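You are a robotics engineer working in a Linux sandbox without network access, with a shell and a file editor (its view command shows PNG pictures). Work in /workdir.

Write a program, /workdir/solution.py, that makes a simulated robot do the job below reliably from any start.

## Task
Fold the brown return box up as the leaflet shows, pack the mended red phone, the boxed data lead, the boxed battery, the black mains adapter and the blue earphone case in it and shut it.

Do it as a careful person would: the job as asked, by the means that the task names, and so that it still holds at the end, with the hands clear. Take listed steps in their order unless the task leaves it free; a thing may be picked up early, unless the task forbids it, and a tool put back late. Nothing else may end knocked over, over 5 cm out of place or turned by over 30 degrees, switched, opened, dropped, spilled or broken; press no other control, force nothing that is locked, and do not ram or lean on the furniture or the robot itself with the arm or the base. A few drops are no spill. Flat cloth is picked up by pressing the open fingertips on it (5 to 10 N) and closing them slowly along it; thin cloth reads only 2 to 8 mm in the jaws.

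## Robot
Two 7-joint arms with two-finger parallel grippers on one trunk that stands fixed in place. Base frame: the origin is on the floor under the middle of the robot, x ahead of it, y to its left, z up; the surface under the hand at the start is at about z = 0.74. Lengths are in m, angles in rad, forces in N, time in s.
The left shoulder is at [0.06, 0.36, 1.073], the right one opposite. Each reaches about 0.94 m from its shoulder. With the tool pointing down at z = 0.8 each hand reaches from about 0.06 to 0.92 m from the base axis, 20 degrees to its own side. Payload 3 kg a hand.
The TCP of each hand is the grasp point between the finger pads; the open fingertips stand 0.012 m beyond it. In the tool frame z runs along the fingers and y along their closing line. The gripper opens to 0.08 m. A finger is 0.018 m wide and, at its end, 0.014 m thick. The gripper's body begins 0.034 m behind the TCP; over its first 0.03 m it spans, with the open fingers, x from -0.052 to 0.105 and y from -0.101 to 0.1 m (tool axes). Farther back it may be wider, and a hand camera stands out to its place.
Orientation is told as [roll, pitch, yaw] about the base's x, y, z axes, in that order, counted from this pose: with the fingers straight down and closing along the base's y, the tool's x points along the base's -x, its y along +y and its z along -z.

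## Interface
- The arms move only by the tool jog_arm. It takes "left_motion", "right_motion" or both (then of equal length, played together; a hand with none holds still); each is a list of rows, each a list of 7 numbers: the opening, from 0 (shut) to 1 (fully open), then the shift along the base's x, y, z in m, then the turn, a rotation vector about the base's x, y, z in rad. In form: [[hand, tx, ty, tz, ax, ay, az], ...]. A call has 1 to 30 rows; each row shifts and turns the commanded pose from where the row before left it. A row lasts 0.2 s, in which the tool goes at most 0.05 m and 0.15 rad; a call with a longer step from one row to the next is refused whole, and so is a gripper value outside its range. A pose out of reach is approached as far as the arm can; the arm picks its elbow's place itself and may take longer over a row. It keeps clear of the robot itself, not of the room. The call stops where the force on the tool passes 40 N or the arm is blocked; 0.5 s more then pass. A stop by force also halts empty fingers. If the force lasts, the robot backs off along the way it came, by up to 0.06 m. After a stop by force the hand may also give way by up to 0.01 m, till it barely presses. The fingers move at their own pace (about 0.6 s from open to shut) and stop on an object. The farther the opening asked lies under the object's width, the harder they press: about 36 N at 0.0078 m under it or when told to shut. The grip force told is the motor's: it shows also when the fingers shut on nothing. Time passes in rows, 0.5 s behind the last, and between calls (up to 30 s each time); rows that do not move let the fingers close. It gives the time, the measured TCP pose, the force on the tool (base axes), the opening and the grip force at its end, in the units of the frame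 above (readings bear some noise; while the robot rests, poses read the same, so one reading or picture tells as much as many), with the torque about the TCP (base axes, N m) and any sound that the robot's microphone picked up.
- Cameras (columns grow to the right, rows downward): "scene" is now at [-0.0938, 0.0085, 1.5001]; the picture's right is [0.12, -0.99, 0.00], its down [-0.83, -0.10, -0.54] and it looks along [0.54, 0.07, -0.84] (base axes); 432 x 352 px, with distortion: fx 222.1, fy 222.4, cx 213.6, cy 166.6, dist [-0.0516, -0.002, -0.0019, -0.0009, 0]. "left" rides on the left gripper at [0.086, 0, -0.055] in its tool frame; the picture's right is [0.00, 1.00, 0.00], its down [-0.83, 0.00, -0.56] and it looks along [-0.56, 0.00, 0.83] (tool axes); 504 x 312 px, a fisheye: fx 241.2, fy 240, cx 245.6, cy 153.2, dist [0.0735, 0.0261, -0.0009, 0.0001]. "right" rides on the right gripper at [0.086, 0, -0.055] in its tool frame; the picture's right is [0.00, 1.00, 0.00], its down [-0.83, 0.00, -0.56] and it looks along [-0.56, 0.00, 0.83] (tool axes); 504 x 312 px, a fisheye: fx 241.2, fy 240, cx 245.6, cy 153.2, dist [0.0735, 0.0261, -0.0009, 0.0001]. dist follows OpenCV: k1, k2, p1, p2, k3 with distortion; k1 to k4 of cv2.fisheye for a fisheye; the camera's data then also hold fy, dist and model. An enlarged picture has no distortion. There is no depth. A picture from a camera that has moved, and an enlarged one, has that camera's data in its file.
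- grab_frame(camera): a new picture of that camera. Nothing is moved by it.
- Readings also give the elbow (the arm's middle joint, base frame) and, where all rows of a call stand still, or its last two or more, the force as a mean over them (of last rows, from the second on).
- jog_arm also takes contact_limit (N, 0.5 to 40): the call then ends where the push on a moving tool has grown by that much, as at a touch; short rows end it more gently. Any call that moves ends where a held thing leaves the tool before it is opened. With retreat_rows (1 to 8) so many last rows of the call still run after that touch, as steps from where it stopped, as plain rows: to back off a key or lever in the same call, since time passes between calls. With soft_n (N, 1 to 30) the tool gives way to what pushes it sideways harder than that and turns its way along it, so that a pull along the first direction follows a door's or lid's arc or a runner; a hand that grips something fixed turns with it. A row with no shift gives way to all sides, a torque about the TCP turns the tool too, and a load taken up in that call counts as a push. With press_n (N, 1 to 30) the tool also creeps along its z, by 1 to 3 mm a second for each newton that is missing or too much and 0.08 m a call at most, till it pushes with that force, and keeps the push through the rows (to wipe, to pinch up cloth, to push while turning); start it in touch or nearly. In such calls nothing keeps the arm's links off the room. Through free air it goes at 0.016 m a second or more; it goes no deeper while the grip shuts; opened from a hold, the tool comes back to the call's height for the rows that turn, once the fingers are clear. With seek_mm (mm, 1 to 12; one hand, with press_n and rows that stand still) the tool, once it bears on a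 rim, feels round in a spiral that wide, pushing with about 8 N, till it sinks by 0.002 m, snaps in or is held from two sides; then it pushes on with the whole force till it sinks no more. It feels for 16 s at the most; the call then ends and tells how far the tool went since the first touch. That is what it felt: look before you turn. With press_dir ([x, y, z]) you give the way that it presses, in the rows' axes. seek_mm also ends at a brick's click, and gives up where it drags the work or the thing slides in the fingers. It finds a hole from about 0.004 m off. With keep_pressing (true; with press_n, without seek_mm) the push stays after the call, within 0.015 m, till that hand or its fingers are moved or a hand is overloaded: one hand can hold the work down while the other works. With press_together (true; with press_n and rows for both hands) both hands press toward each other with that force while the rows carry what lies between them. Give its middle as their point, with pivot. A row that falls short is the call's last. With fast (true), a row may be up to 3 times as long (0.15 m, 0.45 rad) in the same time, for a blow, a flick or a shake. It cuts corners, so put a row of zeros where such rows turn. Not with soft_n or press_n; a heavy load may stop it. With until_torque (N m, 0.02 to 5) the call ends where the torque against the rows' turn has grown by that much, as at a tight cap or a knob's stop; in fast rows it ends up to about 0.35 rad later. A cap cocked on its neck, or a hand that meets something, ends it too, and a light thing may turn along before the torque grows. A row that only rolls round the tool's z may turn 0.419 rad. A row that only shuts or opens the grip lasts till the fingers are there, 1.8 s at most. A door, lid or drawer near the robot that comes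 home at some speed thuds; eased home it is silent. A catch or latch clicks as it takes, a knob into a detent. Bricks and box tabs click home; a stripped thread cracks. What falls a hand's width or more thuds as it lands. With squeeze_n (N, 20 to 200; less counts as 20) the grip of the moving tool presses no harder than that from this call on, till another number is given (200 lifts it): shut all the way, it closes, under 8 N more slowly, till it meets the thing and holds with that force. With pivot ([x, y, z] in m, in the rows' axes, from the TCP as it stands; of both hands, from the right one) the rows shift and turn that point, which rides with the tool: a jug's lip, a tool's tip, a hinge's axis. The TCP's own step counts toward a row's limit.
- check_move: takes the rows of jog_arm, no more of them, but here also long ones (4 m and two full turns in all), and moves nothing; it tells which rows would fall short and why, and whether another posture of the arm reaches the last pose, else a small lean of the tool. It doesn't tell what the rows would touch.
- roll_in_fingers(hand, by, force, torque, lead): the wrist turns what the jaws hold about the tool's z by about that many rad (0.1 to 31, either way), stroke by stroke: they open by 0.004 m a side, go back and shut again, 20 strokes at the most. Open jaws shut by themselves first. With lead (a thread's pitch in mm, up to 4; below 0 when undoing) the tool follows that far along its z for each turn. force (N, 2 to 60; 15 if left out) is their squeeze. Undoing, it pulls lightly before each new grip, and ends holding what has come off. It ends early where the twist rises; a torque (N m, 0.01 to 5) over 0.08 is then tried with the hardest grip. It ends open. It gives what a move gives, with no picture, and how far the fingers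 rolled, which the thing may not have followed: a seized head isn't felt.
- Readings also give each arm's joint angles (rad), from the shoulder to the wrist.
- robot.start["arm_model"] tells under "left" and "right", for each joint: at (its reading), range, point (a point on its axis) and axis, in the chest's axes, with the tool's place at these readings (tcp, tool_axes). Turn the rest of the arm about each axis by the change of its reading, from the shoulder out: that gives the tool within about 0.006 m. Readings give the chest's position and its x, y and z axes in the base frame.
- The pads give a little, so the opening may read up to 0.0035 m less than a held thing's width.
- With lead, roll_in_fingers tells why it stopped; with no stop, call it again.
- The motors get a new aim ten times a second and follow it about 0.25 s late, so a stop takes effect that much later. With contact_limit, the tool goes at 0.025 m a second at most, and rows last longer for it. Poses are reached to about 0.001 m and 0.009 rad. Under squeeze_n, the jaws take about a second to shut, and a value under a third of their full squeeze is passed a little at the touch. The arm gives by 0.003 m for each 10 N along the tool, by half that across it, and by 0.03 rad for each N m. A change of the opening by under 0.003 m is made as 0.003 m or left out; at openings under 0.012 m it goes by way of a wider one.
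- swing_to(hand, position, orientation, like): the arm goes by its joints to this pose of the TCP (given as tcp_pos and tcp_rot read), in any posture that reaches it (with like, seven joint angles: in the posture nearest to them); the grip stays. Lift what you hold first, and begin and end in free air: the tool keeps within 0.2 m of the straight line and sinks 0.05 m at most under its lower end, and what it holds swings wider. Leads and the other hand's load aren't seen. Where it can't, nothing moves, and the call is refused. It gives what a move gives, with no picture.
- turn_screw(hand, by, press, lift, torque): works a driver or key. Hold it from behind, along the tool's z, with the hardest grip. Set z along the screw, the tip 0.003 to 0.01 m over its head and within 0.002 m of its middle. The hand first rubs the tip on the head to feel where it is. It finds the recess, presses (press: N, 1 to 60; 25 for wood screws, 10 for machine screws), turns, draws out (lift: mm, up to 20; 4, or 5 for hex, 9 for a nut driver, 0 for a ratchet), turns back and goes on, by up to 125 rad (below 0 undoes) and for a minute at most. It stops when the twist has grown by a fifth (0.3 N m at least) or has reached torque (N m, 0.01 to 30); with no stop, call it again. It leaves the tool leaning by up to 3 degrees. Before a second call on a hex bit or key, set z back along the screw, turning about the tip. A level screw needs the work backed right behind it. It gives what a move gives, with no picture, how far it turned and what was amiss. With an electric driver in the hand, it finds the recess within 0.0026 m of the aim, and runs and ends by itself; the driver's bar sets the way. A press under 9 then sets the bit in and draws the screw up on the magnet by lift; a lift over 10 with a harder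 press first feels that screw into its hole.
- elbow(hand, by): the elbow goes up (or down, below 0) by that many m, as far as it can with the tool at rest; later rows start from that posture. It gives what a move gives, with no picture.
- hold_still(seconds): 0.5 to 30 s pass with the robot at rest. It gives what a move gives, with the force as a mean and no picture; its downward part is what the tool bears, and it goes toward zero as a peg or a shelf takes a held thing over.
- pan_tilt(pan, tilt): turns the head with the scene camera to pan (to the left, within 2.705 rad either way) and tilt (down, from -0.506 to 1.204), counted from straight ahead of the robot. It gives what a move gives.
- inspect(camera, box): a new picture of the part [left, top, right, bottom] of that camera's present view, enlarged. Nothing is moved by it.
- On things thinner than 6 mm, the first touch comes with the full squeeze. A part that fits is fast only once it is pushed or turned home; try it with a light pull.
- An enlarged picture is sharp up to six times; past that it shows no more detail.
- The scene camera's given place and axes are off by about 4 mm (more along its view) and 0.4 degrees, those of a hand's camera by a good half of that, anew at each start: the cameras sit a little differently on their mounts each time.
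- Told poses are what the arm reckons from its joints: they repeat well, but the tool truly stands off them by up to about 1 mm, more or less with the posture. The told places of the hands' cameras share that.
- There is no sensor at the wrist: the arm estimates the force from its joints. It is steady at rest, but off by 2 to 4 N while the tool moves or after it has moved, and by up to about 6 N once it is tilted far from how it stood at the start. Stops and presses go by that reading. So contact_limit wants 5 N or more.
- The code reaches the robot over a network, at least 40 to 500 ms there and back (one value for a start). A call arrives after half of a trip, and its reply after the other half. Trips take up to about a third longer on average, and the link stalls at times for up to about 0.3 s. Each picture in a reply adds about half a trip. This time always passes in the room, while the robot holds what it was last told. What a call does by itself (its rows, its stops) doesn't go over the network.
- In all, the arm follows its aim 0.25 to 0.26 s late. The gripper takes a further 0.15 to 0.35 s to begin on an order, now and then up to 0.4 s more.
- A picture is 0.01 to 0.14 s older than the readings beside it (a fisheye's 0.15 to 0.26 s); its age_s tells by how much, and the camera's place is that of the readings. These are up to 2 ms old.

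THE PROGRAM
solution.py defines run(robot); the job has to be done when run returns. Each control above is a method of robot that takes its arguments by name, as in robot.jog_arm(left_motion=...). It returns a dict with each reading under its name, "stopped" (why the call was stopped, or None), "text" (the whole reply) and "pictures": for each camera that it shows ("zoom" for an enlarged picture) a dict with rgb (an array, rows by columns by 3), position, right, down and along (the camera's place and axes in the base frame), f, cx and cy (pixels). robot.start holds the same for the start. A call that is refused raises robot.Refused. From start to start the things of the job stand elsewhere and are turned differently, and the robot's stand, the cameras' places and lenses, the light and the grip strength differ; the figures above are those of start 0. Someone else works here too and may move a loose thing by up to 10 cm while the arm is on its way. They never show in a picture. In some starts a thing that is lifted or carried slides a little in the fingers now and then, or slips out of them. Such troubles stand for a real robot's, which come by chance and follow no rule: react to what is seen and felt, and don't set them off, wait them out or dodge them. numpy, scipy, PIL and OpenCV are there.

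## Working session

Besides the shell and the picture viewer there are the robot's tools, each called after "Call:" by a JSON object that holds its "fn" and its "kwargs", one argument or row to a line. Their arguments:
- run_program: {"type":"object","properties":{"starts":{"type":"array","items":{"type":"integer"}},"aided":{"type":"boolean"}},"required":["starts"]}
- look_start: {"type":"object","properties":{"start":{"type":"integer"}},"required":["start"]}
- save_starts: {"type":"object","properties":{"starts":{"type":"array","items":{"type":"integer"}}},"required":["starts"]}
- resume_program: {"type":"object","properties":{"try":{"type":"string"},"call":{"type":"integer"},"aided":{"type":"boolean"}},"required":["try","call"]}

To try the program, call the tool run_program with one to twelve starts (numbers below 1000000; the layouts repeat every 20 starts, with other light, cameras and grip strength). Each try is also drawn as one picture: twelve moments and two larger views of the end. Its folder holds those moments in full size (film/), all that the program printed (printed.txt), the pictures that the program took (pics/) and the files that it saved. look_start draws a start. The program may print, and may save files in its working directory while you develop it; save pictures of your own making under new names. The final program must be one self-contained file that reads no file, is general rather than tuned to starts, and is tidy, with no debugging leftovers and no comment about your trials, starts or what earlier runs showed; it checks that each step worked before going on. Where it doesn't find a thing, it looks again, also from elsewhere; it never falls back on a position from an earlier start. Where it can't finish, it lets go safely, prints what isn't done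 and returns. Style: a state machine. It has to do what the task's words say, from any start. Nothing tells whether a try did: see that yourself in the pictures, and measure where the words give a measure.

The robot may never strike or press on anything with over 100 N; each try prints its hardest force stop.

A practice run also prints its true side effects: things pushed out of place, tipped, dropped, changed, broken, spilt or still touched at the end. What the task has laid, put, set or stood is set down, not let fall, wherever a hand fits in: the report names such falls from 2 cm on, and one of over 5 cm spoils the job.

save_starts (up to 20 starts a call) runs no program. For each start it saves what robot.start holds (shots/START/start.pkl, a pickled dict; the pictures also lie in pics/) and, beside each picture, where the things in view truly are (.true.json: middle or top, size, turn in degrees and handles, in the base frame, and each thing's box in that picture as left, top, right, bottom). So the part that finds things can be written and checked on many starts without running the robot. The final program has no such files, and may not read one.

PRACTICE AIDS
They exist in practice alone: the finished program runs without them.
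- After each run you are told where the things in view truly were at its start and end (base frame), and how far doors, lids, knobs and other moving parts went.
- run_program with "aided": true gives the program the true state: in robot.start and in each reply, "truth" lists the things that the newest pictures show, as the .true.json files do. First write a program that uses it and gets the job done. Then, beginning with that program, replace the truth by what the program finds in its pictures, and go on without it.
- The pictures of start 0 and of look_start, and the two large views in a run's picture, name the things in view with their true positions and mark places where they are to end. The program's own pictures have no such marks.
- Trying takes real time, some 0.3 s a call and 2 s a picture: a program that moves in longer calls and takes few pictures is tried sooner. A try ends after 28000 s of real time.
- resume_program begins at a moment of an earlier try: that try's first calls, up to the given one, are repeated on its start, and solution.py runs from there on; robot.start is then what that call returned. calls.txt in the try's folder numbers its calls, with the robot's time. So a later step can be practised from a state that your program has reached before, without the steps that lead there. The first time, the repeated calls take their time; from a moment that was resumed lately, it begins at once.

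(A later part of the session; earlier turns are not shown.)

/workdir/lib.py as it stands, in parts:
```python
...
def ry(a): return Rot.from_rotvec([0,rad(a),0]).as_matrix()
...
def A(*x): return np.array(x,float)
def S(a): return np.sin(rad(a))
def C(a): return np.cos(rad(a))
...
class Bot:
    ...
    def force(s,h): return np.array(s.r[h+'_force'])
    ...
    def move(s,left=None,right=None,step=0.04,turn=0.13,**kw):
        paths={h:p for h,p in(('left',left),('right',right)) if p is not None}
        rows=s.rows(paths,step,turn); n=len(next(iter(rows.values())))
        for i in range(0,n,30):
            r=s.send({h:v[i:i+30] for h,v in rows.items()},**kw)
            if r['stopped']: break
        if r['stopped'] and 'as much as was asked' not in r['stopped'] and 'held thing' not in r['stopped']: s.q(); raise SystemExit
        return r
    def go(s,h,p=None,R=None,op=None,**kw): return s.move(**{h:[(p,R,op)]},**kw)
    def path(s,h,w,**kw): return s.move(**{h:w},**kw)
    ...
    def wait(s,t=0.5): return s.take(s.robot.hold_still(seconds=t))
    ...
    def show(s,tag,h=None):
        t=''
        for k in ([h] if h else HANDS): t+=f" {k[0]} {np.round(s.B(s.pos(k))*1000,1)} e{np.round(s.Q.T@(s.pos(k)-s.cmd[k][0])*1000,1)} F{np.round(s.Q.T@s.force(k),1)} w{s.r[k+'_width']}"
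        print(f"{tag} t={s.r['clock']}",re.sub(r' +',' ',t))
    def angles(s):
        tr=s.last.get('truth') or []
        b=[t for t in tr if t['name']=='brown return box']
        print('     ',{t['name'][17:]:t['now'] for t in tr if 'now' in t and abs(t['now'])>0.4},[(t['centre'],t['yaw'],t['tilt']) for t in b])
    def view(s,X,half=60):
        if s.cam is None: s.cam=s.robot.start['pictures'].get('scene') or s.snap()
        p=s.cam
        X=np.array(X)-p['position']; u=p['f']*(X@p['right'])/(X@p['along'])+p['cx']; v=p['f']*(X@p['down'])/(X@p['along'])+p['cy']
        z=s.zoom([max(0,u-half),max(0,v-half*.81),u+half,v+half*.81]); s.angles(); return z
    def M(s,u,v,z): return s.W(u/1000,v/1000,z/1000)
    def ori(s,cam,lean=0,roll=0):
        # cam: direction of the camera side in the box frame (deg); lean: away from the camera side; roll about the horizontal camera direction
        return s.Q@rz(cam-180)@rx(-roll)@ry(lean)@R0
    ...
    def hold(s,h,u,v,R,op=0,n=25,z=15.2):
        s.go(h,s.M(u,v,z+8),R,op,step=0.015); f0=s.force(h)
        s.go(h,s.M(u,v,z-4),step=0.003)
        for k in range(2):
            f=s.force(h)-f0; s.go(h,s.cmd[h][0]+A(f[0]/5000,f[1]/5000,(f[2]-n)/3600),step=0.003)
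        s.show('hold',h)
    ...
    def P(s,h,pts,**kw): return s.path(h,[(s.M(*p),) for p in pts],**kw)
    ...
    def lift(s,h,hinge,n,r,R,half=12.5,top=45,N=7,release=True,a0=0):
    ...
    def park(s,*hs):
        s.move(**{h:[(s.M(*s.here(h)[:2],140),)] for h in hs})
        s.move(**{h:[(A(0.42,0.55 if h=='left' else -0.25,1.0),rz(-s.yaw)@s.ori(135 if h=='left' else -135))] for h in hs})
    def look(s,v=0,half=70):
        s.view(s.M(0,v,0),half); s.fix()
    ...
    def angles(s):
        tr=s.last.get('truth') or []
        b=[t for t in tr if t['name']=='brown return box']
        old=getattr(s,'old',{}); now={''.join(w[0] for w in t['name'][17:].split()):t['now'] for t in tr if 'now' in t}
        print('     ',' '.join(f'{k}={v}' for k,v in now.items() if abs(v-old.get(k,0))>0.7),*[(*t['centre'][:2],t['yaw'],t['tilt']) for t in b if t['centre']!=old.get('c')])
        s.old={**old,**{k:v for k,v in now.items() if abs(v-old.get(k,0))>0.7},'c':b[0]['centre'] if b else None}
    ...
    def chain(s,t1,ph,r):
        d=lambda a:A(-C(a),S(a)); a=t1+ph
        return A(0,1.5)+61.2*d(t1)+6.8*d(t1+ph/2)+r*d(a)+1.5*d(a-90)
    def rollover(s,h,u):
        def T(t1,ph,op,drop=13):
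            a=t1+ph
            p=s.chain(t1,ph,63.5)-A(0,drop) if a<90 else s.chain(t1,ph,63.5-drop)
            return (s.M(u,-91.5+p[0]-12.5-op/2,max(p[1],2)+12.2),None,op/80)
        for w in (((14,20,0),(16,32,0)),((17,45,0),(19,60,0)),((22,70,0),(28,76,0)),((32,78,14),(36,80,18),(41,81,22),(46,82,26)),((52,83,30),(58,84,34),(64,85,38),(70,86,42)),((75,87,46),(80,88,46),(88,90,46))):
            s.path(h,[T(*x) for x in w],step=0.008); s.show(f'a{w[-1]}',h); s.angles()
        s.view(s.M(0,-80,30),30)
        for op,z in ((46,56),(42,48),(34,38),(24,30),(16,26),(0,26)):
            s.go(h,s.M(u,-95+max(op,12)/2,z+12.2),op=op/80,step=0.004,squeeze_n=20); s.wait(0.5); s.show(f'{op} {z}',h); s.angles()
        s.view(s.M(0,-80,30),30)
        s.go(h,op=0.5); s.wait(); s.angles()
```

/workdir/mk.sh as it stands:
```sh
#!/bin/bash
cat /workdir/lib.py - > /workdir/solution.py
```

Call:
{"fn": "resume_program", "kwargs": {
  "try": "runs/023_start0",
  "call": 142,
  "aided": true
}}

```text
start 0: the program ran to its end; ended at 299 s after 37 calls; force stops 0; side effects: return box is still touched; return box inner is still touched; picture: runs/028_start0/film.png
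truly, at the start (base frame, m): brown return box middle [0.434, 0.16, 0.741], turned 3.0 degrees; mended red phone middle [0.329, -0.192, 0.752], turned -90.0 degrees; brown return box inside top [0.434, 0.162, 0.743], turned 3.0 degrees; boxed data lead middle [0.404, -0.174, 0.752], turned -90.0 degrees; boxed battery middle [0.478, -0.212, 0.752], turned -90.0 degrees; black mains adapter middle [0.549, -0.168, 0.754], turned -90.0 degrees; blue earphone case middle [0.599, -0.23, 0.753], turned -90.0 degrees; box leaflet middle [0.789, 0.08, 0.873], turned -89.0 degrees; grey goods tray middle [0.461, -0.192, 0.744], turned -90.0 degrees; white charging lead middle [0.567, -0.31, 0.742]; brown return box right side middle [0.576, 0.167, 0.741], turned to 0.0 degrees (shut 90.0, open 0.0); black charging lead middle [0.567, -0.434, 0.742]; brown return box right front ear middle [0.581, 0.049, 0.741], turned to -0.0 degrees (shut 90.0, open 0.0); small flat plug middle [0.666, -0.284, 0.744], turned -90.0 degrees; wide plug middle [0.667, -0.336, 0.744], turned -90.0 degrees; brown return box right back ear middle [0.57, 0.284, 0.741], turned to 0.0 degrees (shut 90.0, open 0.0)
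truly, at the end (base frame, m): brown return box middle [0.513, 0.171, 0.741], turned 1.0 degrees; mended red phone middle [0.329, -0.192, 0.752], turned -90.0 degrees; brown return box inside top [0.513, 0.172, 0.743], turned 1.0 degrees; boxed data lead middle [0.404, -0.174, 0.752], turned -90.0 degrees; boxed battery middle [0.478, -0.212, 0.752], turned -90.0 degrees; black mains adapter middle [0.549, -0.168, 0.754], turned -90.0 degrees; blue earphone case middle [0.599, -0.23, 0.753], turned -90.0 degrees; brown return box back wall middle [0.512, 0.293, 0.741], turned to 0.0 degrees (shut 90.0, open 0.0); brown return box right front ear middle [0.607, 0.102, 0.775], turned to 128.6 degrees (shut 90.0, open 0.0); brown return box wall top middle [0.514, 0.086, 0.804], turned to 65.7 degrees (shut 90.0, open 0.0); brown return box inner wall middle [0.514, 0.119, 0.806], turned to 17.4 degrees (shut 90.0, open 0.0); brown return box left back ear middle [0.426, 0.26, 0.776], turned to 86.2 degrees (shut 90.0, open 0.0); brown return box front wall middle [0.514, 0.081, 0.772], turned to 93.8 degrees (shut 90.0, open 0.0); brown return box right back ear middle [0.598, 0.262, 0.776], turned to 86.5 degrees (shut 90.0, open 0.0); brown return box right side middle [0.629, 0.172, 0.772], turned to 82.3 degrees (shut 90.0, open 0.0); brown return box left side middle [0.398, 0.169, 0.772], turned to 82.6 degrees (shut 90.0, open 0.0)
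truly, parts that move: brown return box right side turns from 90 (shut) to 0 (open) degrees: 0 at the start, 0 to 82.3 on the way, 82.3 at the end; brown return box right front ear turns from 90 (shut) to 0 (open) degrees: -0 at the start, -0 to 128.6 on the way, 128.6 at the end; brown return box right back ear turns from 90 (shut) to 0 (open) degrees: 0 at the start, 0 to 86.5 on the way, 86.5 at the end; brown return box lid flap turns from 90 (shut) to 0 (open) degrees: -0 at the start, -0 to -0 on the way, -0 at the end; brown return box left lid wing turns from 90 (shut) to 0 (open) degrees: 0 at the start, 0 to 0 on the way, 0 at the end; brown return box lid turns from 90 (shut) to 0 (open) degrees: 0 at the start, 0 to 0 on the way, -0 at the end; brown return box inner wall turns from 90 (shut) to 0 (open) degrees: -0 at the start, -0.9 to 17.4 on the way, 17.4 at the end; brown return box left back ear turns from 90 (shut) to 0 (open) degrees: 86.2 at the start, 86.2 to 87.3 on the way, 86.2 at the end
      lbe=86.2 (0.512, 0.17, 0.0, 0)
frame [0.512 0.17  0.74 ] 0.35
hold t=258.1  l [-9.6 77.7 15.3] e[ 1.2 -0.5 9. ] F[-1.8 -0.2 22.1] w0.0
edge 2 f=6.2 t=264.5  r [ 62. -235.1 14.2] e[-0. -2.6 1.2] F[-0.2 -7.1 -0.1] w0.0
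  push [5.9 5.9 5.8 3.8 2.3] -1.4718585200311338
      iw=11.5 rbe=86.5 wt=12.4 rfe=87.6 fw=29.7 ls=75.4 rs=74.7 (0.512, 0.17, 0.0, 0)
      iw=-0.9 wt=-1.2 fw=6.5 (0.513, 0.17, 0.0, 0)
edge 1 f=4.8 t=279.0  r [ 62.8 -234.5 13.3] e[ 0.8 -1.1 0.3] F[-1.2 -5.2 -0.8] w0.0
  push [4.5 5.9 6.9 6.5 4.6] -0.2831851694335228
      iw=3.7 wt=3.8 fw=13.8
-0.445785030114223
a(16, 32, 0) t=287.4  r [ 63.4 -214.1 68.4] e[ 1.4 -1.9 1. ] F[-2.7 -8.5 2.5] w0.0
      iw=8.5 wt=9.1 fw=22.6
a(19, 60, 0) t=289.2  r [ 63.6 -180.7 89.6] e[ 1.6 -0.8 1.8] F[-2.6 -4.8 2. ] w0.0
      iw=15.7 wt=39.3 fw=21.1 (0.513, 0.171, 1.0, 0)
a(28, 76, 0) t=290.9  r [ 63.7 -150.2 99.2] e[ 1.7 -0.2 1.2] F[-2.9 -3.7 1.7] w0.0
      wt=57.1 fw=28.6
a(46, 82, 26) t=292.3  r [ 63.5 -129.8 105.8] e[1.5 0.2 0.6] F[-0.3 -3.9 0.2] w0.026
      iw=13.9 wt=65.4 fw=46.2
a(70, 86, 42) t=295.2  r [ 63.4 -97.3 99.9] e[1.4 0.5 0.5] F[-2.1 -2.2 2. ] w0.042
      iw=12.2 wt=70.3 fw=70.6
a(88, 90, 46) t=297.6  r [ 63.5 -72.4 86.1] e[1.5 1.7 3. ] F[-4.3 -1. 5.3] w0.046
      rfe=120.9 wt=69.0 fw=90.1 rs=79.3 ls=79.9
      
  SHORT right [0.0015 0.0038 0.0123]
   q [[0.595, 0.482, -0.272, 2.419, 1.058, 0.358, -0.663], [0.246, 0.934, 0.597, 1.463, -0.422, 1.011, 0.887]]
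```

```bash
cd /workdir; grep -A1 -H "^fold" runs/*/printed.txt | cut -c1-260 | head -80
```

```text
runs/008_start0/printed.txt:fold t=37.2  l [82.6 69.5 41.2] e[-0.1 -0.5 0.4] F[-1. -0.4 0.7] w0.0
runs/008_start0/printed.txt-      {'right side': 10.3} [([0.415, 0.16, 0.741], 2.0, 0)]
runs/008_start0/printed.txt:fold155 t=38.2  l [80.7 69.8 37.2] e[ 0.1 -0.2 0.1] F[-0.5 -0.3 0.5] w0.0
runs/008_start0/printed.txt-      {'right side': 10.3} [([0.415, 0.16, 0.741], 2.0, 0)]
runs/008_start0/printed.txt:fold160 t=39.3  l [79.1 70.3 33.6] e[0.2 0.3 0.3] F[-0.5 0.1 0.2] w0.0
runs/008_start0/printed.txt-      {'right side': 10.3} [([0.415, 0.16, 0.741], 2.0, 0)]
runs/008_start0/printed.txt:fold165 t=40.4  l [77. 69.8 29.3] e[-0.5 -0.2 -0.1] F[-0.6 0.3 0.3] w0.0
runs/008_start0/printed.txt-      {'right side': 10.3} [([0.415, 0.16, 0.741], 2.0, 0)]
runs/008_start0/printed.txt:fold170 t=41.4  l [76.3 70.3 25.3] e[-0.2 0.3 -0. ] F[-0.7 0.2 0.5] w0.0
runs/008_start0/printed.txt-      {'right side': 10.3} [([0.415, 0.16, 0.741], 2.0, 0)]
--
runs/008_start0/printed.txt:fold t=58.5  l [ 9.5 133.7 140.6] e[92.2 63.7 99.8] F[-1.2 -0.5 0.6] w0.0
runs/008_start0/printed.txt-      {'right side': 10.3} [([0.415, 0.161, 0.741], 2.0, 0)]
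runs/008_start0/printed.txt:fold155 t=59.6  l [ 11.8 133.5 137.6] e[ 92.4 63.5 100.5] F[-1.1 -0.8 -0.1] w0.0
runs/008_start0/printed.txt-      {'right side': 10.3} [([0.415, 0.161, 0.741], 2.0, 0)]
runs/008_start0/printed.txt:fold160 t=60.6  l [ 13.9 133.3 134. ] e[ 92.8 63.3 100.7] F[-0.3 0. -0.2] w0.0
runs/008_start0/printed.txt-      {'right side': 10.3} [([0.415, 0.161, 0.741], 2.0, 0)]
runs/008_start0/printed.txt:fold165 t=61.7  l [ 14.7 133. 129.4] e[ 92.3 63. 100. ] F[-0.9 0. -0.2] w0.0
runs/008_start0/printed.txt-      {'right side': 10.3} [([0.415, 0.161, 0.741], 2.0, 0)]
runs/008_start0/printed.txt:fold170 t=62.7  l [ 16.2 132.7 125.6] e[ 92.7 62.7 100.3] F[-1.1 0.3 0.2] w0.0
runs/008_start0/printed.txt-      {'right side': 10.3} [([0.415, 0.161, 0.741], 2.0, 0)]
--
runs/009_start0/printed.txt:fold t=21.9  r [-97.2 -64.6 50.9] e[-4.5 0.4 5.1] F[-1.8 0.8 0.2] w0.0
runs/009_start0/printed.txt-      {} [([0.434, 0.16, 0.741], 3.0, 0)]
runs/009_start0/printed.txt:fold150 t=23.1  r [-92. -64.4 44.9] e[-4.4 0.6 5.8] F[-1.6 0.3 -0.9] w0.0
runs/009_start0/printed.txt-      {} [([0.434, 0.16, 0.741], 3.0, 0)]
runs/009_start0/printed.txt:fold155 t=24.2  r [-90.4 -64.6 41.6] e[-4.8 0.4 6.2] F[-0.8 -0.1 -2.1] w0.0
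runs/009_start0/printed.txt-      {} [([0.434, 0.16, 0.741], 3.0, 0)]
runs/009_start0/printed.txt:fold160 t=25.2  r [-88.9 -65. 36.8] e[-5. 0. 5.2] F[-1.5 -0.1 -1. ] w0.0
runs/009_start0/printed.txt-      {} [([0.434, 0.16, 0.741], 3.0, 0)]
runs/009_start0/printed.txt:fold165 t=26.3  r [-87.5 -64.3 33.4] e[-5. 0.7 5.7] F[-1.3 0.4 -0.8] w0.0
runs/009_start0/printed.txt-      {} [([0.434, 0.16, 0.741], 3.0, 0)]
runs/009_start0/printed.txt:fold170 t=27.4  r [-86.4 -64.7 28.7] e[-5. 0.3 5.1] F[-0.8 0. 0.1] w0.0
runs/009_start0/printed.txt-      {} [([0.434, 0.16, 0.741], 3.0, 0)]
runs/009_start0/printed.txt:fold175 t=28.4  r [-85.9 -65. 25.2] e[-5.1 -0. 5.7] F[-1. 0.1 -1.1] w0.0
runs/009_start0/printed.txt-      {} [([0.434, 0.16, 0.741], 3.0, 0)]
--
runs/011_start0/printed.txt:fold140 t=25.5  r [-89. -70. 49.8] e[-1.5 0. 2.1] F[-5.9 -1.5 4.2] w0.0
runs/011_start0/printed.txt-      {'left front ear': -2.5, 'left side': 136.2, 'left back ear': -2.5} [([0.435, 0.16, 0.741], 3.0, 0)]
runs/011_start0/printed.txt:fold150 t=26.6  r [-84.8 -70.1 45. ] e[-2.3 -0.1 4. ] F[-7.4 -3. 8.6] w0.0
runs/011_start0/printed.txt-      {'left front ear': -14.0, 'left side': 142.2, 'left back ear': -14.0} [([0.435, 0.16, 0.741], 3.0, 0)]
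runs/011_start0/printed.txt:fold155 t=27.4  r [-82.8 -70.1 42.4] e[-2.3 -0.1 5.1] F[-7.5 -2.7 11.3] w0.0
runs/011_start0/printed.txt-      {'left front ear': -22.8, 'left side': 145.5, 'left back ear': -22.8} [([0.435, 0.16, 0.741], 3.0, 0)]
runs/011_start0/printed.txt:fold160 t=28.3  r [-81.1 -69.9 39.5] e[-2.3 0.1 6. ] F[-9.6 -5.1 13.8] w0.0
runs/011_start0/printed.txt-      {'left front ear': -32.4, 'left side': 148.7, 'left back ear': -32.3} [([0.435, 0.16, 0.741], 3.0, 0)]
runs/011_start0/printed.txt:fold165 t=29.1  r [-79.3 -69.9 36.3] e[-1.9 0.1 6.7] F[-7.9 -3.6 15.9] w0.0
runs/011_start0/printed.txt-      {'left front ear': -46.5, 'left side': 153.0, 'left back ear': -50.1} [([0.435, 0.16, 0.741], 3.0, 0)]
runs/011_start0/printed.txt:fold170 t=30.0  r [-78.5 -69.9 34.9] e[-2.2 0.1 9.4] F[-8.7 -3.7 22.5] w0.0
runs/011_start0/printed.txt-      {'left front ear': -47.2, 'left side': 153.8, 'left back ear': -53.9} [([0.435, 0.16, 0.741], 3.0, 0)]
--
runs/013_start0/printed.txt:fold150 t=30.1  r [-72.4 -69.4 39. ] e[-0.3 0.6 -0.1] F[-1.3 0.9 -1. ] w0.0
runs/013_start0/printed.txt-      {} [([0.446, 0.164, 0.741], 4.0, 0)]
--
runs/013_start0/printed.txt:fold160 t=31.2  r [-68.6 -69.3 31.4] e[-0.3 0.7 -0.2] F[-1.7 1. -1.1] w0.0
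runs/013_start0/printed.txt-      {} [([0.446, 0.164, 0.741], 4.0, 0)]
--
runs/013_start0/printed.txt:fold165 t=32.0  r [-67.2 -69.2 27. ] e[-0.3 0.8 -0.7] F[-1.4 -0.1 -0.9] w0.0
runs/013_start0/printed.txt-      {} [([0.446, 0.164, 0.741], 4.0, 0)]
--
runs/013_start0/printed.txt:fold170 t=32.9  r [-66.1 -70. 23.4] e[-0.1 0. -0.2] F[-1. 0.4 -1.7] w0.0
runs/013_start0/printed.txt-      {} [([0.446, 0.164, 0.741], 4.0, 0)]
--
runs/013_start0/printed.txt:fold150 t=81.9  l [78. 69.1 39.4] e[ 0.3 -0.9 0.3] F[-0.9 -0.4 0.6] w0.0
runs/013_start0/printed.txt-      {'right side': 1.0} [([0.446, 0.165, 0.741], 4.0, 0)]
--
runs/013_start0/printed.txt:fold160 t=83.0  l [74.4 69.4 31.7] e[ 0.4 -0.6 0.1] F[-0.1 -0.3 1.9] w0.0
runs/013_start0/printed.txt-      {'right side': 1.0} [([0.446, 0.165, 0.741], 4.0, 0)]
--
runs/013_start0/printed.txt:fold165 t=83.8  l [73.2 69. 28.4] e[ 0.7 -1. 0.7] F[ 0.5 -0.1 2.2] w0.0
runs/013_start0/printed.txt-      {'right side': 1.0} [([0.446, 0.165, 0.741], 4.0, 0)]
--
runs/013_start0/printed.txt:fold170 t=84.8  l [71.8 69.5 23.5] e[ 0.3 -0.5 -0.1] F[ 0. -1.1 0.5] w0.0
runs/013_start0/printed.txt-      {'right side': 1.0} [([0.446, 0.165, 0.741], 4.0, 0)]
--
runs/015_start0/printed.txt:fold160 t=25.0  r [-78.7 -71.7 30.9] e[ 0.4 -1.7 -0.7] F[-0.9 -0.3 -1. ] w0.0
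runs/015_start0/printed.txt-      {'left side': 2.5} [([0.436, 0.159, 0.741], 3.0, 0)]
runs/015_start0/printed.txt:fold170 t=26.1  r [-76.8 -71.2 23.2] e[-0.2 -1.2 -0.4] F[-2. -0.4 -1.1] w0.0
runs/015_start0/printed.txt-      {'left side': 2.5} [([0.436, 0.159, 0.741], 3.0, 0)]
--
runs/015_start0/printed.txt:fold160 t=79.0  l [65.8 73.6 32.1] e[-0.7 -1.4 0.5] F[ 0.3 -0. 1.7] w0.0
```

```bash
cd /workdir; ls runs/028_start0/ runs/028_start0/pics | tail; cat runs/019_start0/printed.txt | cut -c1-200; ls runs/019_start0; sed -n '/^def run/,$p' runs/019_start0/solution.py 2>/dev/null
```

```text
printed.txt
solution.py

runs/028_start0/pics:
177_scene.json
177_scene.png
178_zoom.json
178_zoom.png
215_zoom.json
215_zoom.png
hold t=9.0  l [ 9.4 75.5 17.2] e[ 1.5 -0.3 7.4] F[-3. 0.6 24.2] w0.0
       (0.434, 0.16, 3.0, 0)
edge 2 f=6.6 t=15.5  r [-185.4 -20.2 13.1] e[-2.9 -0.2 0.1] F[-7.4 -0.7 -0.4] w0.0
  push [np.float64(6.8), np.float64(7.9), np.float64(7.7), np.float64(7.8), np.float64(7.8)] -0.6519390363366782
      ls=44.3 (0.435, 0.16, 3.0, 0)
      ls=17.2
d -0.14310860649646884
fold156 t=27.8  r [-82.2 -69.5 39.9] e[-1.5 0.5 5.2] F[-8.9 -4.7 11.3] w0.0
      lfe=-27.9 ls=147.4 lbe=-27.9
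      lfe=-10.4 ls=76.7 lbe=-10.3
grip t=41.3  r [-113.2 0.1 49.9] e[-0.2 0.1 -0.1] F[-0.4 -0.9 0. ] w0.003
      ls=89.9 (0.433, 0.159, 2.0, 0)
slid t=42.7  r [-129.1 36.2 49.7] e[-0.2 0.1 -0.3] F[-1.1 -1.9 0. ] w0.003
       (0.415, 0.189, 0.0, 0)
frame [0.415 0.189 0.74 ] -0.35
hold t=59.8  r [-48.7 -75.8 15.1] e[1.9 1. 9.5] F[-4.6 -7.2 22.6] w0.0
edge 3 f=7.5 t=66.8  l [184.5 19.9 13.9] e[ 3.5 -0.1 0.9] F[7.9 1.6 0.2] w0.0
  push [np.float64(7.5), np.float64(6.9), np.float64(8.6), np.float64(6.6), np.float64(6.2)] -0.5867865210564958
      rs=46.8 ls=76.7 (0.415, 0.19, 0.0, 0)
      rs=18.7
d -1.0191854024722318
fold156 t=79.2  l [82.5 74.3 41.1] e[ 2.8 -0.7 6.4] F[ 3. -1. 16.2] w0.0
      rbe=-24.1 rs=145.9 rfe=-24.1
      rbe=-9.4 rs=77.2 rfe=-9.4
       (0.415, 0.19, 0.0, 0)
frame [0.415 0.19  0.74 ] -0.0
hold t=96.6  l [ -9.2 119.5 16.6] e[ 3. -1.7 7. ] F[-3.5 0.3 24.6] w0.0
       (0.415, 0.19, 0.0, 0)
0 t=102.2  r [ 112.9 -139.1 34.9] e[ 1.4 -1.6 -0.1] F[ 1.1 -1. -0.4] w0.0
      rfe=16.7 fw=-1.8 rs=101.4 (0.415, 0.19, 0.0, 1)
30 t=104.0  r [ 93.8 -134.1 37.3] e[ 6.8 -3.2 2.3] F[ 9.6 -4.2 1.4] w0.0
      bw=2.8 rfe=30.3 fw=-10.9 wt=4.6 iw=3.4 rs=110.4 (0.414, 0.19, 0.0, 3)
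  SHORT right [ 0.0117 -0.0128  0.0063]
60 t=105.9  r [ 80.8 -125.8 41.3] e[0. 0. 0.] F[ 14.2 -29.5 18.1] w0.0
      bw=4.9 rfe=44.1 fw=-19.0 wt=9.0 iw=5.1 (0.411, 0.192, -1.0, 5)
  TEXT ['stopped in row 2 (right hand): the force on the tool passed its limit at 45 N (the readings are from after the stop); the commanded pose is now the me']
      bw=1.0 rfe=47.5 fw=-3.8 wt=1.6 rs=92.5 iw=1.4 (0.398, 0.201, -4.0, 1)
along t=109.7  r [110.2 -63.3 41.4] e[0.6 0.3 0.4] F[-1. -1.1 -1.5] w0.064
      rfe=143.9 rs=75.0 (0.399, 0.204, -3.0, 1)
      rfe=155.5 rs=67.4 fw=-2.5 (0.4, 0.204, -3.0, 1)
  TEXT ['stopped in row 1 (right hand): the held thing left the tool; the commanded pose is now the measured one']
pinch t=114.1  r [108.6 -62.7 44.1] e[ 0.1 -0.1 0.4] F[-1.2 0.2 -0.7] w0.0085
      rfe=172.0 rs=81.8 rbe=-8.1 fw=-1.4 (0.41, 0.201, -1.0, 0)
      rfe=95.1 rs=75.8
0 t=124.6  r [-111.6 -137. 35.5] e[-0.1 0.5 0.5] F[-1.9 -0.8 -0.7] w0.0
      bw=0.2 lfe=11.7 ls=90.5 (0.424, 0.206, 1.0, 0)
30 t=126.4  r [ -86.6 -130.1 35.5] e[0.4 0.8 0.5] F[-1.7 -1.4 -0.4] w0.0
      lfe=16.4 ls=91.8 (0.437, 0.216, 4.0, 0)
60 t=128.3  r [ -69.5 -112.9 35.4] e[-0.4 0.1 0.4] F[-1.5 -1.8 0.8] w0.0
      lfe=14.3 ls=91.0 fw=-0.0 (0.451, 0.236, 6.0, 0)
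      lfe=6.8 ls=84.3 fw=-1.9 (0.46, 0.241, 8.0, 0)
along t=132.0  r [-109.6 -63. 42.1] e[0. 0.6 1.1] F[-1.5 -0.7 0.7] w0.0643
      lfe=4.5 ls=82.0 fw=-0.4 (0.466, 0.269, 6.0, 0)
      lfe=2.1 ls=76.8 fw=-1.2
pinch t=138.5  r [-108.7 -62.7 43.6] e[-0.2 0.8 0.6] F[-1. -0.8 -0.8] w0.007
      
      
      
frame [0.466 0.269 0.74 ] 5.64
calls.txt
film
film.png
pics
printed.txt
solution.py
def run(robot):
    b=Bot(robot); b.frame((0.434,0.16),2.7); M=b.M
    RL=b.ori(180,25); RR=b.ori(-90)
    b.move(left=[(M(40,150,200),RL,0),(M(10,75,50),)],right=[(M(-100,-200,200),RR,0),(M(-190,-20,80),)])
    b.hold('left',10,75,RL,0,z=17.2)
    b.view(M(0,50,0),90)
    n=(-1,0)
    d=b.lift('right',(-111.5,-20),n,61.5,RR); print('d',d)
    if b.now('left side')<10: return
    b.over('right',(-111.5-d,-70),n,61.5,(156,))
    b.park('left')
    b.path('right',[(M(-113,0,100),RR,0.5),(M(-113,0,50),)]); b.go('right',op=0,squeeze_n=20); b.wait(1); b.show('grip','right'); b.angles()
    b.go('right',A(0.415-0.1115,0.19,0.79),rz(-2.7)@RR,step=0.01,turn=0.03); b.show('slid','right')
    b.go('right',op=0.5); b.park('right'); b.look(100,90)
    if b.c[0]>0.42: return
    RL=b.ori(90); RR=b.ori(0)
    b.move(left=[(M(150,150,150),RL,0),(M(190,20,60),)],right=[(M(-50,-150,150),RR,0),(M(-50,-75,90),)])
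    b.hold('right',-50,-75,RR,0)
    n=(1,0)
    d=b.lift('left',(111.5,20),n,61.5,RL); print('d',d)
    if b.now('right side')<10: return
    b.over('left',(111.5+d,75),n,61.5,(156,))
    b.park('left','right'); b.look(100,90)
    RL=b.ori(180,15); RR=b.ori(-90)
    b.move(left=[(M(-10,120,150),RL,0),(M(-10,120,90),)],right=[(M(0,-150,150),RR,0)])
    b.hold('left',-10,120,RL,0,z=16.5)
    b.view(M(0,0,0),70)
    b.ear('right',1,-1,RR)
    b.ear('right',-1,-1,RR,0.05)
    b.park('left','right'); b.look(0,50)
```

```bash
cd /workdir; python3 - <<'E'
s=open('lib.py').read()
s=s.replace("6.8*d(t1+ph/2)","6.8*d(t1+max(ph/2,ph-14))")
i=s.index("    def rollover")
s=s[:i]+'''    def rollover(s,h,u,L=63.5):
        def T(t1,ph,op,drop=13):
            a=t1+ph
            p=s.chain(t1,ph,L)-A(0,drop) if a<90 else s.chain(t1,ph,L-drop)
            return (s.M(u,-91.5+p[0]-12.5-op/2,max(p[1],2)+12.2),None,op/80)
        for w in (((14,20,0),(16,32,0),(17,45,0),(19,60,0),(22,70,0),(28,74,0)),((32,74,14),(36,74,18),(41,74,22),(46,74,26),(52,72,30),(58,70,34),(64,68,38),(70,66,42)),((75,64,46),(80,62,46),(88,62,46)),((89,72,46),(89,82,46))):
            s.path(h,[T(*x) for x in w],step=0.008); s.show(f'a{w[-1]}',h); s.angles()
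    def upright(s,h,su,v=68):
        R=s.ori(90); M=s.M
        s.path(h,[(M(su*116,v,110),R,0.6),(M(su*114,v,56),)],step=0.025); s.go(h,M(su*111,v,54),op=0,squeeze_n=20); s.wait(0.8); s.show('grip'); s.angles()
        s.go(h,op=0.6); s.wait(); s.angles(); s.go(h,M(su*114,v,110))
    def pinch(s,h,u):
        for op,z in ((46,60),(46,54),(42,47),(34,38),(24,30),(16,26),(0,26)):
            s.go(h,s.M(u,-95+max(op,12)/2,z+12.2),op=op/80,step=0.004,squeeze_n=20); s.wait(0.5); s.show(f'{op} {z}',h); s.angles()
        s.view(s.M(0,-80,30),30)
        s.go(h,op=0.5); s.wait(); s.angles()
'''
open('lib.py','w').write(s)
E
./mk.sh <<'E'
def run(robot):
    b=Bot(robot); b.look(0,90); M=b.M
    RL=b.ori(179,0,12); RR=b.ori(0,10); u=-30
    b.move(right=[(M(u,-230,150),b.ori(-90),0),(M(u,-230,120),RR,0),(M(u,-240,70),)],left=[(M(40,78,150),RL,0),(M(40,78,90),)])
    b.hold('left',40,78,RL,0,z=17.3)
    d=b.lift('right',(u,-91.5),(0,-1),128.5,RR,top=41,N=6)
    d=b.lift('right',(u,-91.5),(0,-1),128.5,RR,top=18,N=5,release=False,a0=6); print(d)
    b.rollover('right',u,60.5)
    b.P('left',[(40,78,30),(40,120,120)]); b.angles()
    b.go('left',M(0,130,120),b.ori(90))
    b.upright('left',1); b.go('left',M(0,130,120))
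    b.upright('left',-1); b.park('left')
    b.view(M(0,-50,30),40)
    b.pinch('right',u)
    b.park('right'); b.view(M(0,-50,0),40)
E
```

```text
(no output)
```

Call:
{"fn": "resume_program", "kwargs": {
  "try": "runs/023_start0",
  "call": 142,
  "aided": true
}}

```text
start 0: the program ran to its end; ended at 295 s after 33 calls; force stops 0; side effects: return box is still touched; return box inner is still touched; return box right back ear is still touched; picture: runs/029_start0/film.png
truly, at the start (base frame, m): brown return box middle [0.434, 0.16, 0.741], turned 3.0 degrees; mended red phone middle [0.329, -0.192, 0.752], turned -90.0 degrees; brown return box inside top [0.434, 0.162, 0.743], turned 3.0 degrees; boxed data lead middle [0.404, -0.174, 0.752], turned -90.0 degrees; boxed battery middle [0.478, -0.212, 0.752], turned -90.0 degrees; black mains adapter middle [0.549, -0.168, 0.754], turned -90.0 degrees; blue earphone case middle [0.599, -0.23, 0.753], turned -90.0 degrees; box leaflet middle [0.789, 0.08, 0.873], turned -89.0 degrees; grey goods tray middle [0.461, -0.192, 0.744], turned -90.0 degrees; white charging lead middle [0.567, -0.31, 0.742]; brown return box right side middle [0.576, 0.167, 0.741], turned to 0.0 degrees (shut 90.0, open 0.0); black charging lead middle [0.567, -0.434, 0.742]; brown return box right front ear middle [0.581, 0.049, 0.741], turned to -0.0 degrees (shut 90.0, open 0.0); small flat plug middle [0.666, -0.284, 0.744], turned -90.0 degrees; wide plug middle [0.667, -0.336, 0.744], turned -90.0 degrees; brown return box right back ear middle [0.57, 0.284, 0.741], turned to 0.0 degrees (shut 90.0, open 0.0)
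truly, at the end (base frame, m): brown return box middle [0.515, 0.172, 0.741], turned 0.0 degrees; mended red phone middle [0.329, -0.192, 0.752], turned -90.0 degrees; brown return box inside top [0.515, 0.174, 0.743], turned 0.0 degrees; boxed data lead middle [0.404, -0.174, 0.752], turned -90.0 degrees; boxed battery middle [0.478, -0.212, 0.752], turned -90.0 degrees; black mains adapter middle [0.549, -0.168, 0.754], turned -90.0 degrees; blue earphone case middle [0.599, -0.23, 0.753], turned -90.0 degrees; brown return box inner wall middle [0.514, 0.064, 0.823], turned to 12.5 degrees (shut 90.0, open 0.0); brown return box right back ear middle [0.602, 0.261, 0.776], turned to 86.1 degrees (shut 90.0, open 0.0); brown return box back wall middle [0.516, 0.294, 0.742], turned to 0.1 degrees (shut 90.0, open 0.0); brown return box wall top middle [0.514, 0.046, 0.794], turned to 56.1 degrees (shut 90.0, open 0.0); brown return box front wall middle [0.514, 0.063, 0.766], turned to 54.4 degrees (shut 90.0, open 0.0); brown return box left front ear middle [0.423, 0.083, 0.779], turned to 86.7 degrees (shut 90.0, open 0.0); brown return box right side middle [0.63, 0.171, 0.772], turned to 82.0 degrees (shut 90.0, open 0.0); brown return box left back ear middle [0.425, 0.263, 0.778], turned to 86.1 degrees (shut 90.0, open 0.0); brown return box right front ear middle [0.6, 0.082, 0.776], turned to 87.6 degrees (shut 90.0, open 0.0)
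truly, parts that move: brown return box right side turns from 90 (shut) to 0 (open) degrees: 0 at the start, 0 to 82 on the way, 82 at the end; brown return box right front ear turns from 90 (shut) to 0 (open) degrees: -0 at the start, -0 to 87.6 on the way, 87.6 at the end; brown return box right back ear turns from 90 (shut) to 0 (open) degrees: 0 at the start, 0 to 86.5 on the way, 86.1 at the end; brown return box lid flap turns from 90 (shut) to 0 (open) degrees: -0 at the start, -0 to -0 on the way, -0 at the end; brown return box left lid wing turns from 90 (shut) to 0 (open) degrees: 0 at the start, 0 to 0 on the way, 0 at the end; brown return box lid turns from 90 (shut) to 0 (open) degrees: 0 at the start, 0 to 0 on the way, -0 at the end; brown return box inner wall turns from 90 (shut) to 0 (open) degrees: -0 at the start, -0.6 to 15.2 on the way, 12.5 at the end; brown return box left back ear turns from 90 (shut) to 0 (open) degrees: 86.2 at the start, 86.1 to 86.2 on the way, 86.1 at the end
      lbe=86.2 (0.512, 0.17, 0.0, 0)
frame [0.512 0.17  0.74 ] 0.35
hold t=260.5  l [38.9 76.9 17.6] e[ 1.7 -0.8 10. ] F[-7.5 0.4 20.9] w0.0
edge 2 f=5.6 t=266.8  r [ -30.7 -231.7 14.5] e[-0.7 -2.2 1.5] F[-3. -5.5 -0.6] w0.0
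  push [5.5 5.4 3.9 5.4 3.3] -1.851666713080192
      rbe=86.3 iw=10.5 wt=11.5 rs=80.9 fw=29.2 lfe=86.8 (0.514, 0.171, 0.0, 0)
      iw=-0.6 wt=-1.0 fw=6.4 (0.514, 0.172, 0.0, 0)
edge 3 f=5.1 t=282.1  r [ -30. -229.6 14.1] e[-0. -2.2 1.1] F[-3.1 -5.3 -0.9] w0.0
  push [5.  5.1 5.7 6.3 5.6] -0.571056641741265
      iw=4.0 wt=4.1 rs=81.8 fw=13.9 (0.515, 0.172, 0.0, 0)
-2.333204036296735
a(28, 74, 0) t=292.6  r [ -29. -150.4 97.6] e[ 1. -0.6 1.6] F[-0.8 -4.3 -0.1] w0.0
      iw=15.2 wt=54.8 fw=29.5 rfe=87.6
  TEXT ['right hand out of reach, approached as far as the arm can: row 6 (row 6: the arm would meet the other arm; short by 0.006 m and 0.0 rad)']
  SHORT right [ 0.0011 -0.0193 -0.0008]
   q [[0.576, 0.546, -0.291, 2.295, 0.997, 0.387, -0.613], [0.831, 0.41, -0.066, 2.185, -0.225, 0.426, -2.173]]
```

```bash
cd /workdir; ./mk.sh <<'E'
def run(robot):
    b=Bot(robot); b.look(0,90); M=b.M
    b.path('left',[(M(0,88,150),b.ori(90),0),(M(0,88,50),)])
    b.view(M(0,50,0),50)
    for z in (44,40,37,34,31,28,25,22):
        b.go('left',M(0,88,z),step=0.003); b.show(str(z),'left'); b.angles()
        if b.force('left')[2]>22: break
    b.view(M(0,50,0),50)
    for v in (80,96,80,88):
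        b.go('left',M(0,v,z),step=0.003); b.show(f'v{v}','left'); b.angles()
    b.view(M(0,50,0),50)
    b.go('left',M(0,88,50)); b.angles()
E
```

```text
(no output)
```

Call:
{"fn": "resume_program", "kwargs": {
  "try": "runs/023_start0",
  "call": 142,
  "aided": true
}}

```text
start 0: the program ran to its end; ended at 262 s after 12 calls; force stops 0; side effects: return box right back ear is still touched; return box left back ear is still touched; picture: runs/030_start0/film.png
truly, at the start (base frame, m): brown return box middle [0.434, 0.16, 0.741], turned 3.0 degrees; mended red phone middle [0.329, -0.192, 0.752], turned -90.0 degrees; brown return box inside top [0.434, 0.162, 0.743], turned 3.0 degrees; boxed data lead middle [0.404, -0.174, 0.752], turned -90.0 degrees; boxed battery middle [0.478, -0.212, 0.752], turned -90.0 degrees; black mains adapter middle [0.549, -0.168, 0.754], turned -90.0 degrees; blue earphone case middle [0.599, -0.23, 0.753], turned -90.0 degrees; box leaflet middle [0.789, 0.08, 0.873], turned -89.0 degrees; grey goods tray middle [0.461, -0.192, 0.744], turned -90.0 degrees; white charging lead middle [0.567, -0.31, 0.742]; brown return box right side middle [0.576, 0.167, 0.741], turned to 0.0 degrees (shut 90.0, open 0.0); black charging lead middle [0.567, -0.434, 0.742]; brown return box right front ear middle [0.581, 0.049, 0.741], turned to -0.0 degrees (shut 90.0, open 0.0); small flat plug middle [0.666, -0.284, 0.744], turned -90.0 degrees; wide plug middle [0.667, -0.336, 0.744], turned -90.0 degrees; brown return box right back ear middle [0.57, 0.284, 0.741], turned to 0.0 degrees (shut 90.0, open 0.0)
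truly, at the end (base frame, m): brown return box middle [0.512, 0.17, 0.741], turned 0.0 degrees; mended red phone middle [0.329, -0.192, 0.752], turned -90.0 degrees; brown return box inside top [0.512, 0.171, 0.743], turned 0.0 degrees; boxed data lead middle [0.404, -0.174, 0.752], turned -90.0 degrees; boxed battery middle [0.478, -0.212, 0.752], turned -90.0 degrees; black mains adapter middle [0.549, -0.168, 0.754], turned -90.0 degrees; blue earphone case middle [0.599, -0.23, 0.753], turned -90.0 degrees; brown return box back wall middle [0.511, 0.292, 0.741], turned to 0.0 degrees (shut 90.0, open 0.0); brown return box right back ear middle [0.604, 0.26, 0.779], turned to 86.5 degrees (shut 90.0, open 0.0); brown return box left back ear middle [0.422, 0.259, 0.778], turned to 86.2 degrees (shut 90.0, open 0.0); brown return box right side middle [0.633, 0.171, 0.771], turned to 72.7 degrees (shut 90.0, open 0.0); brown return box left side middle [0.394, 0.169, 0.771], turned to 77.8 degrees (shut 90.0, open 0.0); brown return box lid middle [0.51, 0.409, 0.741], turned to -0.0 degrees (shut 90.0, open 0.0); brown return box right front ear middle [0.605, 0.081, 0.779], turned to 87.6 degrees (shut 90.0, open 0.0); brown return box left front ear middle [0.424, 0.079, 0.778], turned to 86.8 degrees (shut 90.0, open 0.0); brown return box right lid wing middle [0.641, 0.414, 0.742], turned to 0.1 degrees (shut 90.0, open 0.0)
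truly, parts that move: brown return box right side turns from 90 (shut) to 0 (open) degrees: 0 at the start, 0 to 74.7 on the way, 72.7 at the end; brown return box right front ear turns from 90 (shut) to 0 (open) degrees: -0 at the start, -0 to 87.6 on the way, 87.6 at the end; brown return box right back ear turns from 90 (shut) to 0 (open) degrees: 0 at the start, 0 to 86.5 on the way, 86.5 at the end; brown return box lid flap turns from 90 (shut) to 0 (open) degrees: -0 at the start, -0 to -0 on the way, -0 at the end; brown return box left lid wing turns from 90 (shut) to 0 (open) degrees: 0 at the start, 0 to 0 on the way, 0 at the end; brown return box lid turns from 90 (shut) to 0 (open) degrees: 0 at the start, 0 to 0 on the way, -0 at the end; brown return box inner wall turns from 90 (shut) to 0 (open) degrees: -0 at the start, -0 to -0 on the way, -0 at the end; brown return box left back ear turns from 90 (shut) to 0 (open) degrees: 86.2 at the start, 86.2 to 86.2 on the way, 86.2 at the end
      lbe=86.2 (0.512, 0.17, 0.0, 0)
frame [0.512 0.17  0.74 ] 0.35
      rbe=86.5 rs=74.7 ls=75.2 rfe=87.6 lfe=86.8
44 t=254.6  l [ 0.6 86.9 45.2] e[ 0.6 -1.1 1.2] F[ 0.3 -0.1 1.4] w0.0
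      
40 t=255.6  l [ 1.1 87.1 41.1] e[ 1.1 -0.9 1.1] F[ 0.2 -0.5 1.8] w0.0
      
37 t=256.7  l [ 1.3 86.9 38.2] e[ 1.3 -1.1 1.2] F[ 0.1 -0.4 1.4] w0.0
      
34 t=257.6  l [ 1.2 87. 35. ] e[ 1.2 -1. 1. ] F[ 0.4 -1.3 1.1] w0.0
      
31 t=258.8  l [ 1.9 87. 34. ] e[ 1.9 -1. 3. ] F[-0. -0.6 5.7] w0.0
      ls=75.9 (0.512, 0.17, 0.0, 0)
28 t=259.6  l [ 2.7 87. 34. ] e[ 2.7 -1. 6. ] F[ 0.2 -0.4 12.1] w0.0
      
25 t=260.7  l [ 3.9 86.7 33.9] e[ 3.9 -1.3 8.9] F[ 1.1 -1.6 19.8] w0.0
      rs=73.2 ls=77.3
  SHORT left [ 0.0042 -0.0012  0.0119]
   q [[0.688, 0.45, -0.37, 2.452, 0.552, 0.3, -1.737], [0.618, -0.44, -0.332, 2.7, -0.182, 0.873, -0.356]]
```

```bash
cd /workdir; python3 - <<'E'
s=open('lib.py').read()
i=s.index("    def upright"); j=s.index("    def pinch")
s=s[:i]+'''    def upright(s,h,su,v=90,roll=8):
        R=s.Q@ry(su*roll)@s.Q.T@s.ori(90); M=s.M
        def T(th):
            z=1.5+59.5*S(th)+40*C(th); i=40*S(th)-59.5*C(th)
            c=A(su*(111.5-i),v,z)
            return M(*(c-ry(su*roll)@A(su*78,0,35.3)))
        s.path(h,[(T(75)+A(0,0,0.02),R,0),(T(75)+A(0,0,0.003),)],step=0.02)
        for th in (82,88,92):
            s.go(h,T(th),step=0.004); s.show(f'up{th}'); s.angles()
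        s.path(h,[(T(85)+A(0,0,0.003),),(T(80)+A(0,0,0.02),)],step=0.01); s.angles()
'''+s[j:]
open('lib.py','w').write(s)
E
./mk.sh <<'E'
def run(robot):
    b=Bot(robot); b.look(0,90); M=b.M
    RL=b.ori(179,0,12); RR=b.ori(181,10); u=62
    b.move(right=[(M(62,-230,150),RR,0),(M(62,-243,70),)],left=[(M(-10,78,150),RL,0),(M(-10,78,90),)])
    b.hold('left',-10,78,RL,0,z=17.3)
    d=b.lift('right',(u,-91.5),(0,-1),131.5,RR,top=41,N=6)
    d=b.lift('right',(u,-91.5),(0,-1),131.5,RR,top=18,N=5,release=False,a0=6)
    b.rollover('right',u)
    b.P('left',[(-10,78,30),(-10,100,80)]); b.angles()
    b.go('left',M(0,100,80),b.ori(90))
    b.view(M(0,0,30),50)
    b.upright('left',-1)
    b.upright('left',1); b.park('left')
    b.view(M(0,-50,30),40)
    b.pinch('right',u)
    b.park('right'); b.view(M(0,-50,0),40)
E
```

```text
(no output)
```

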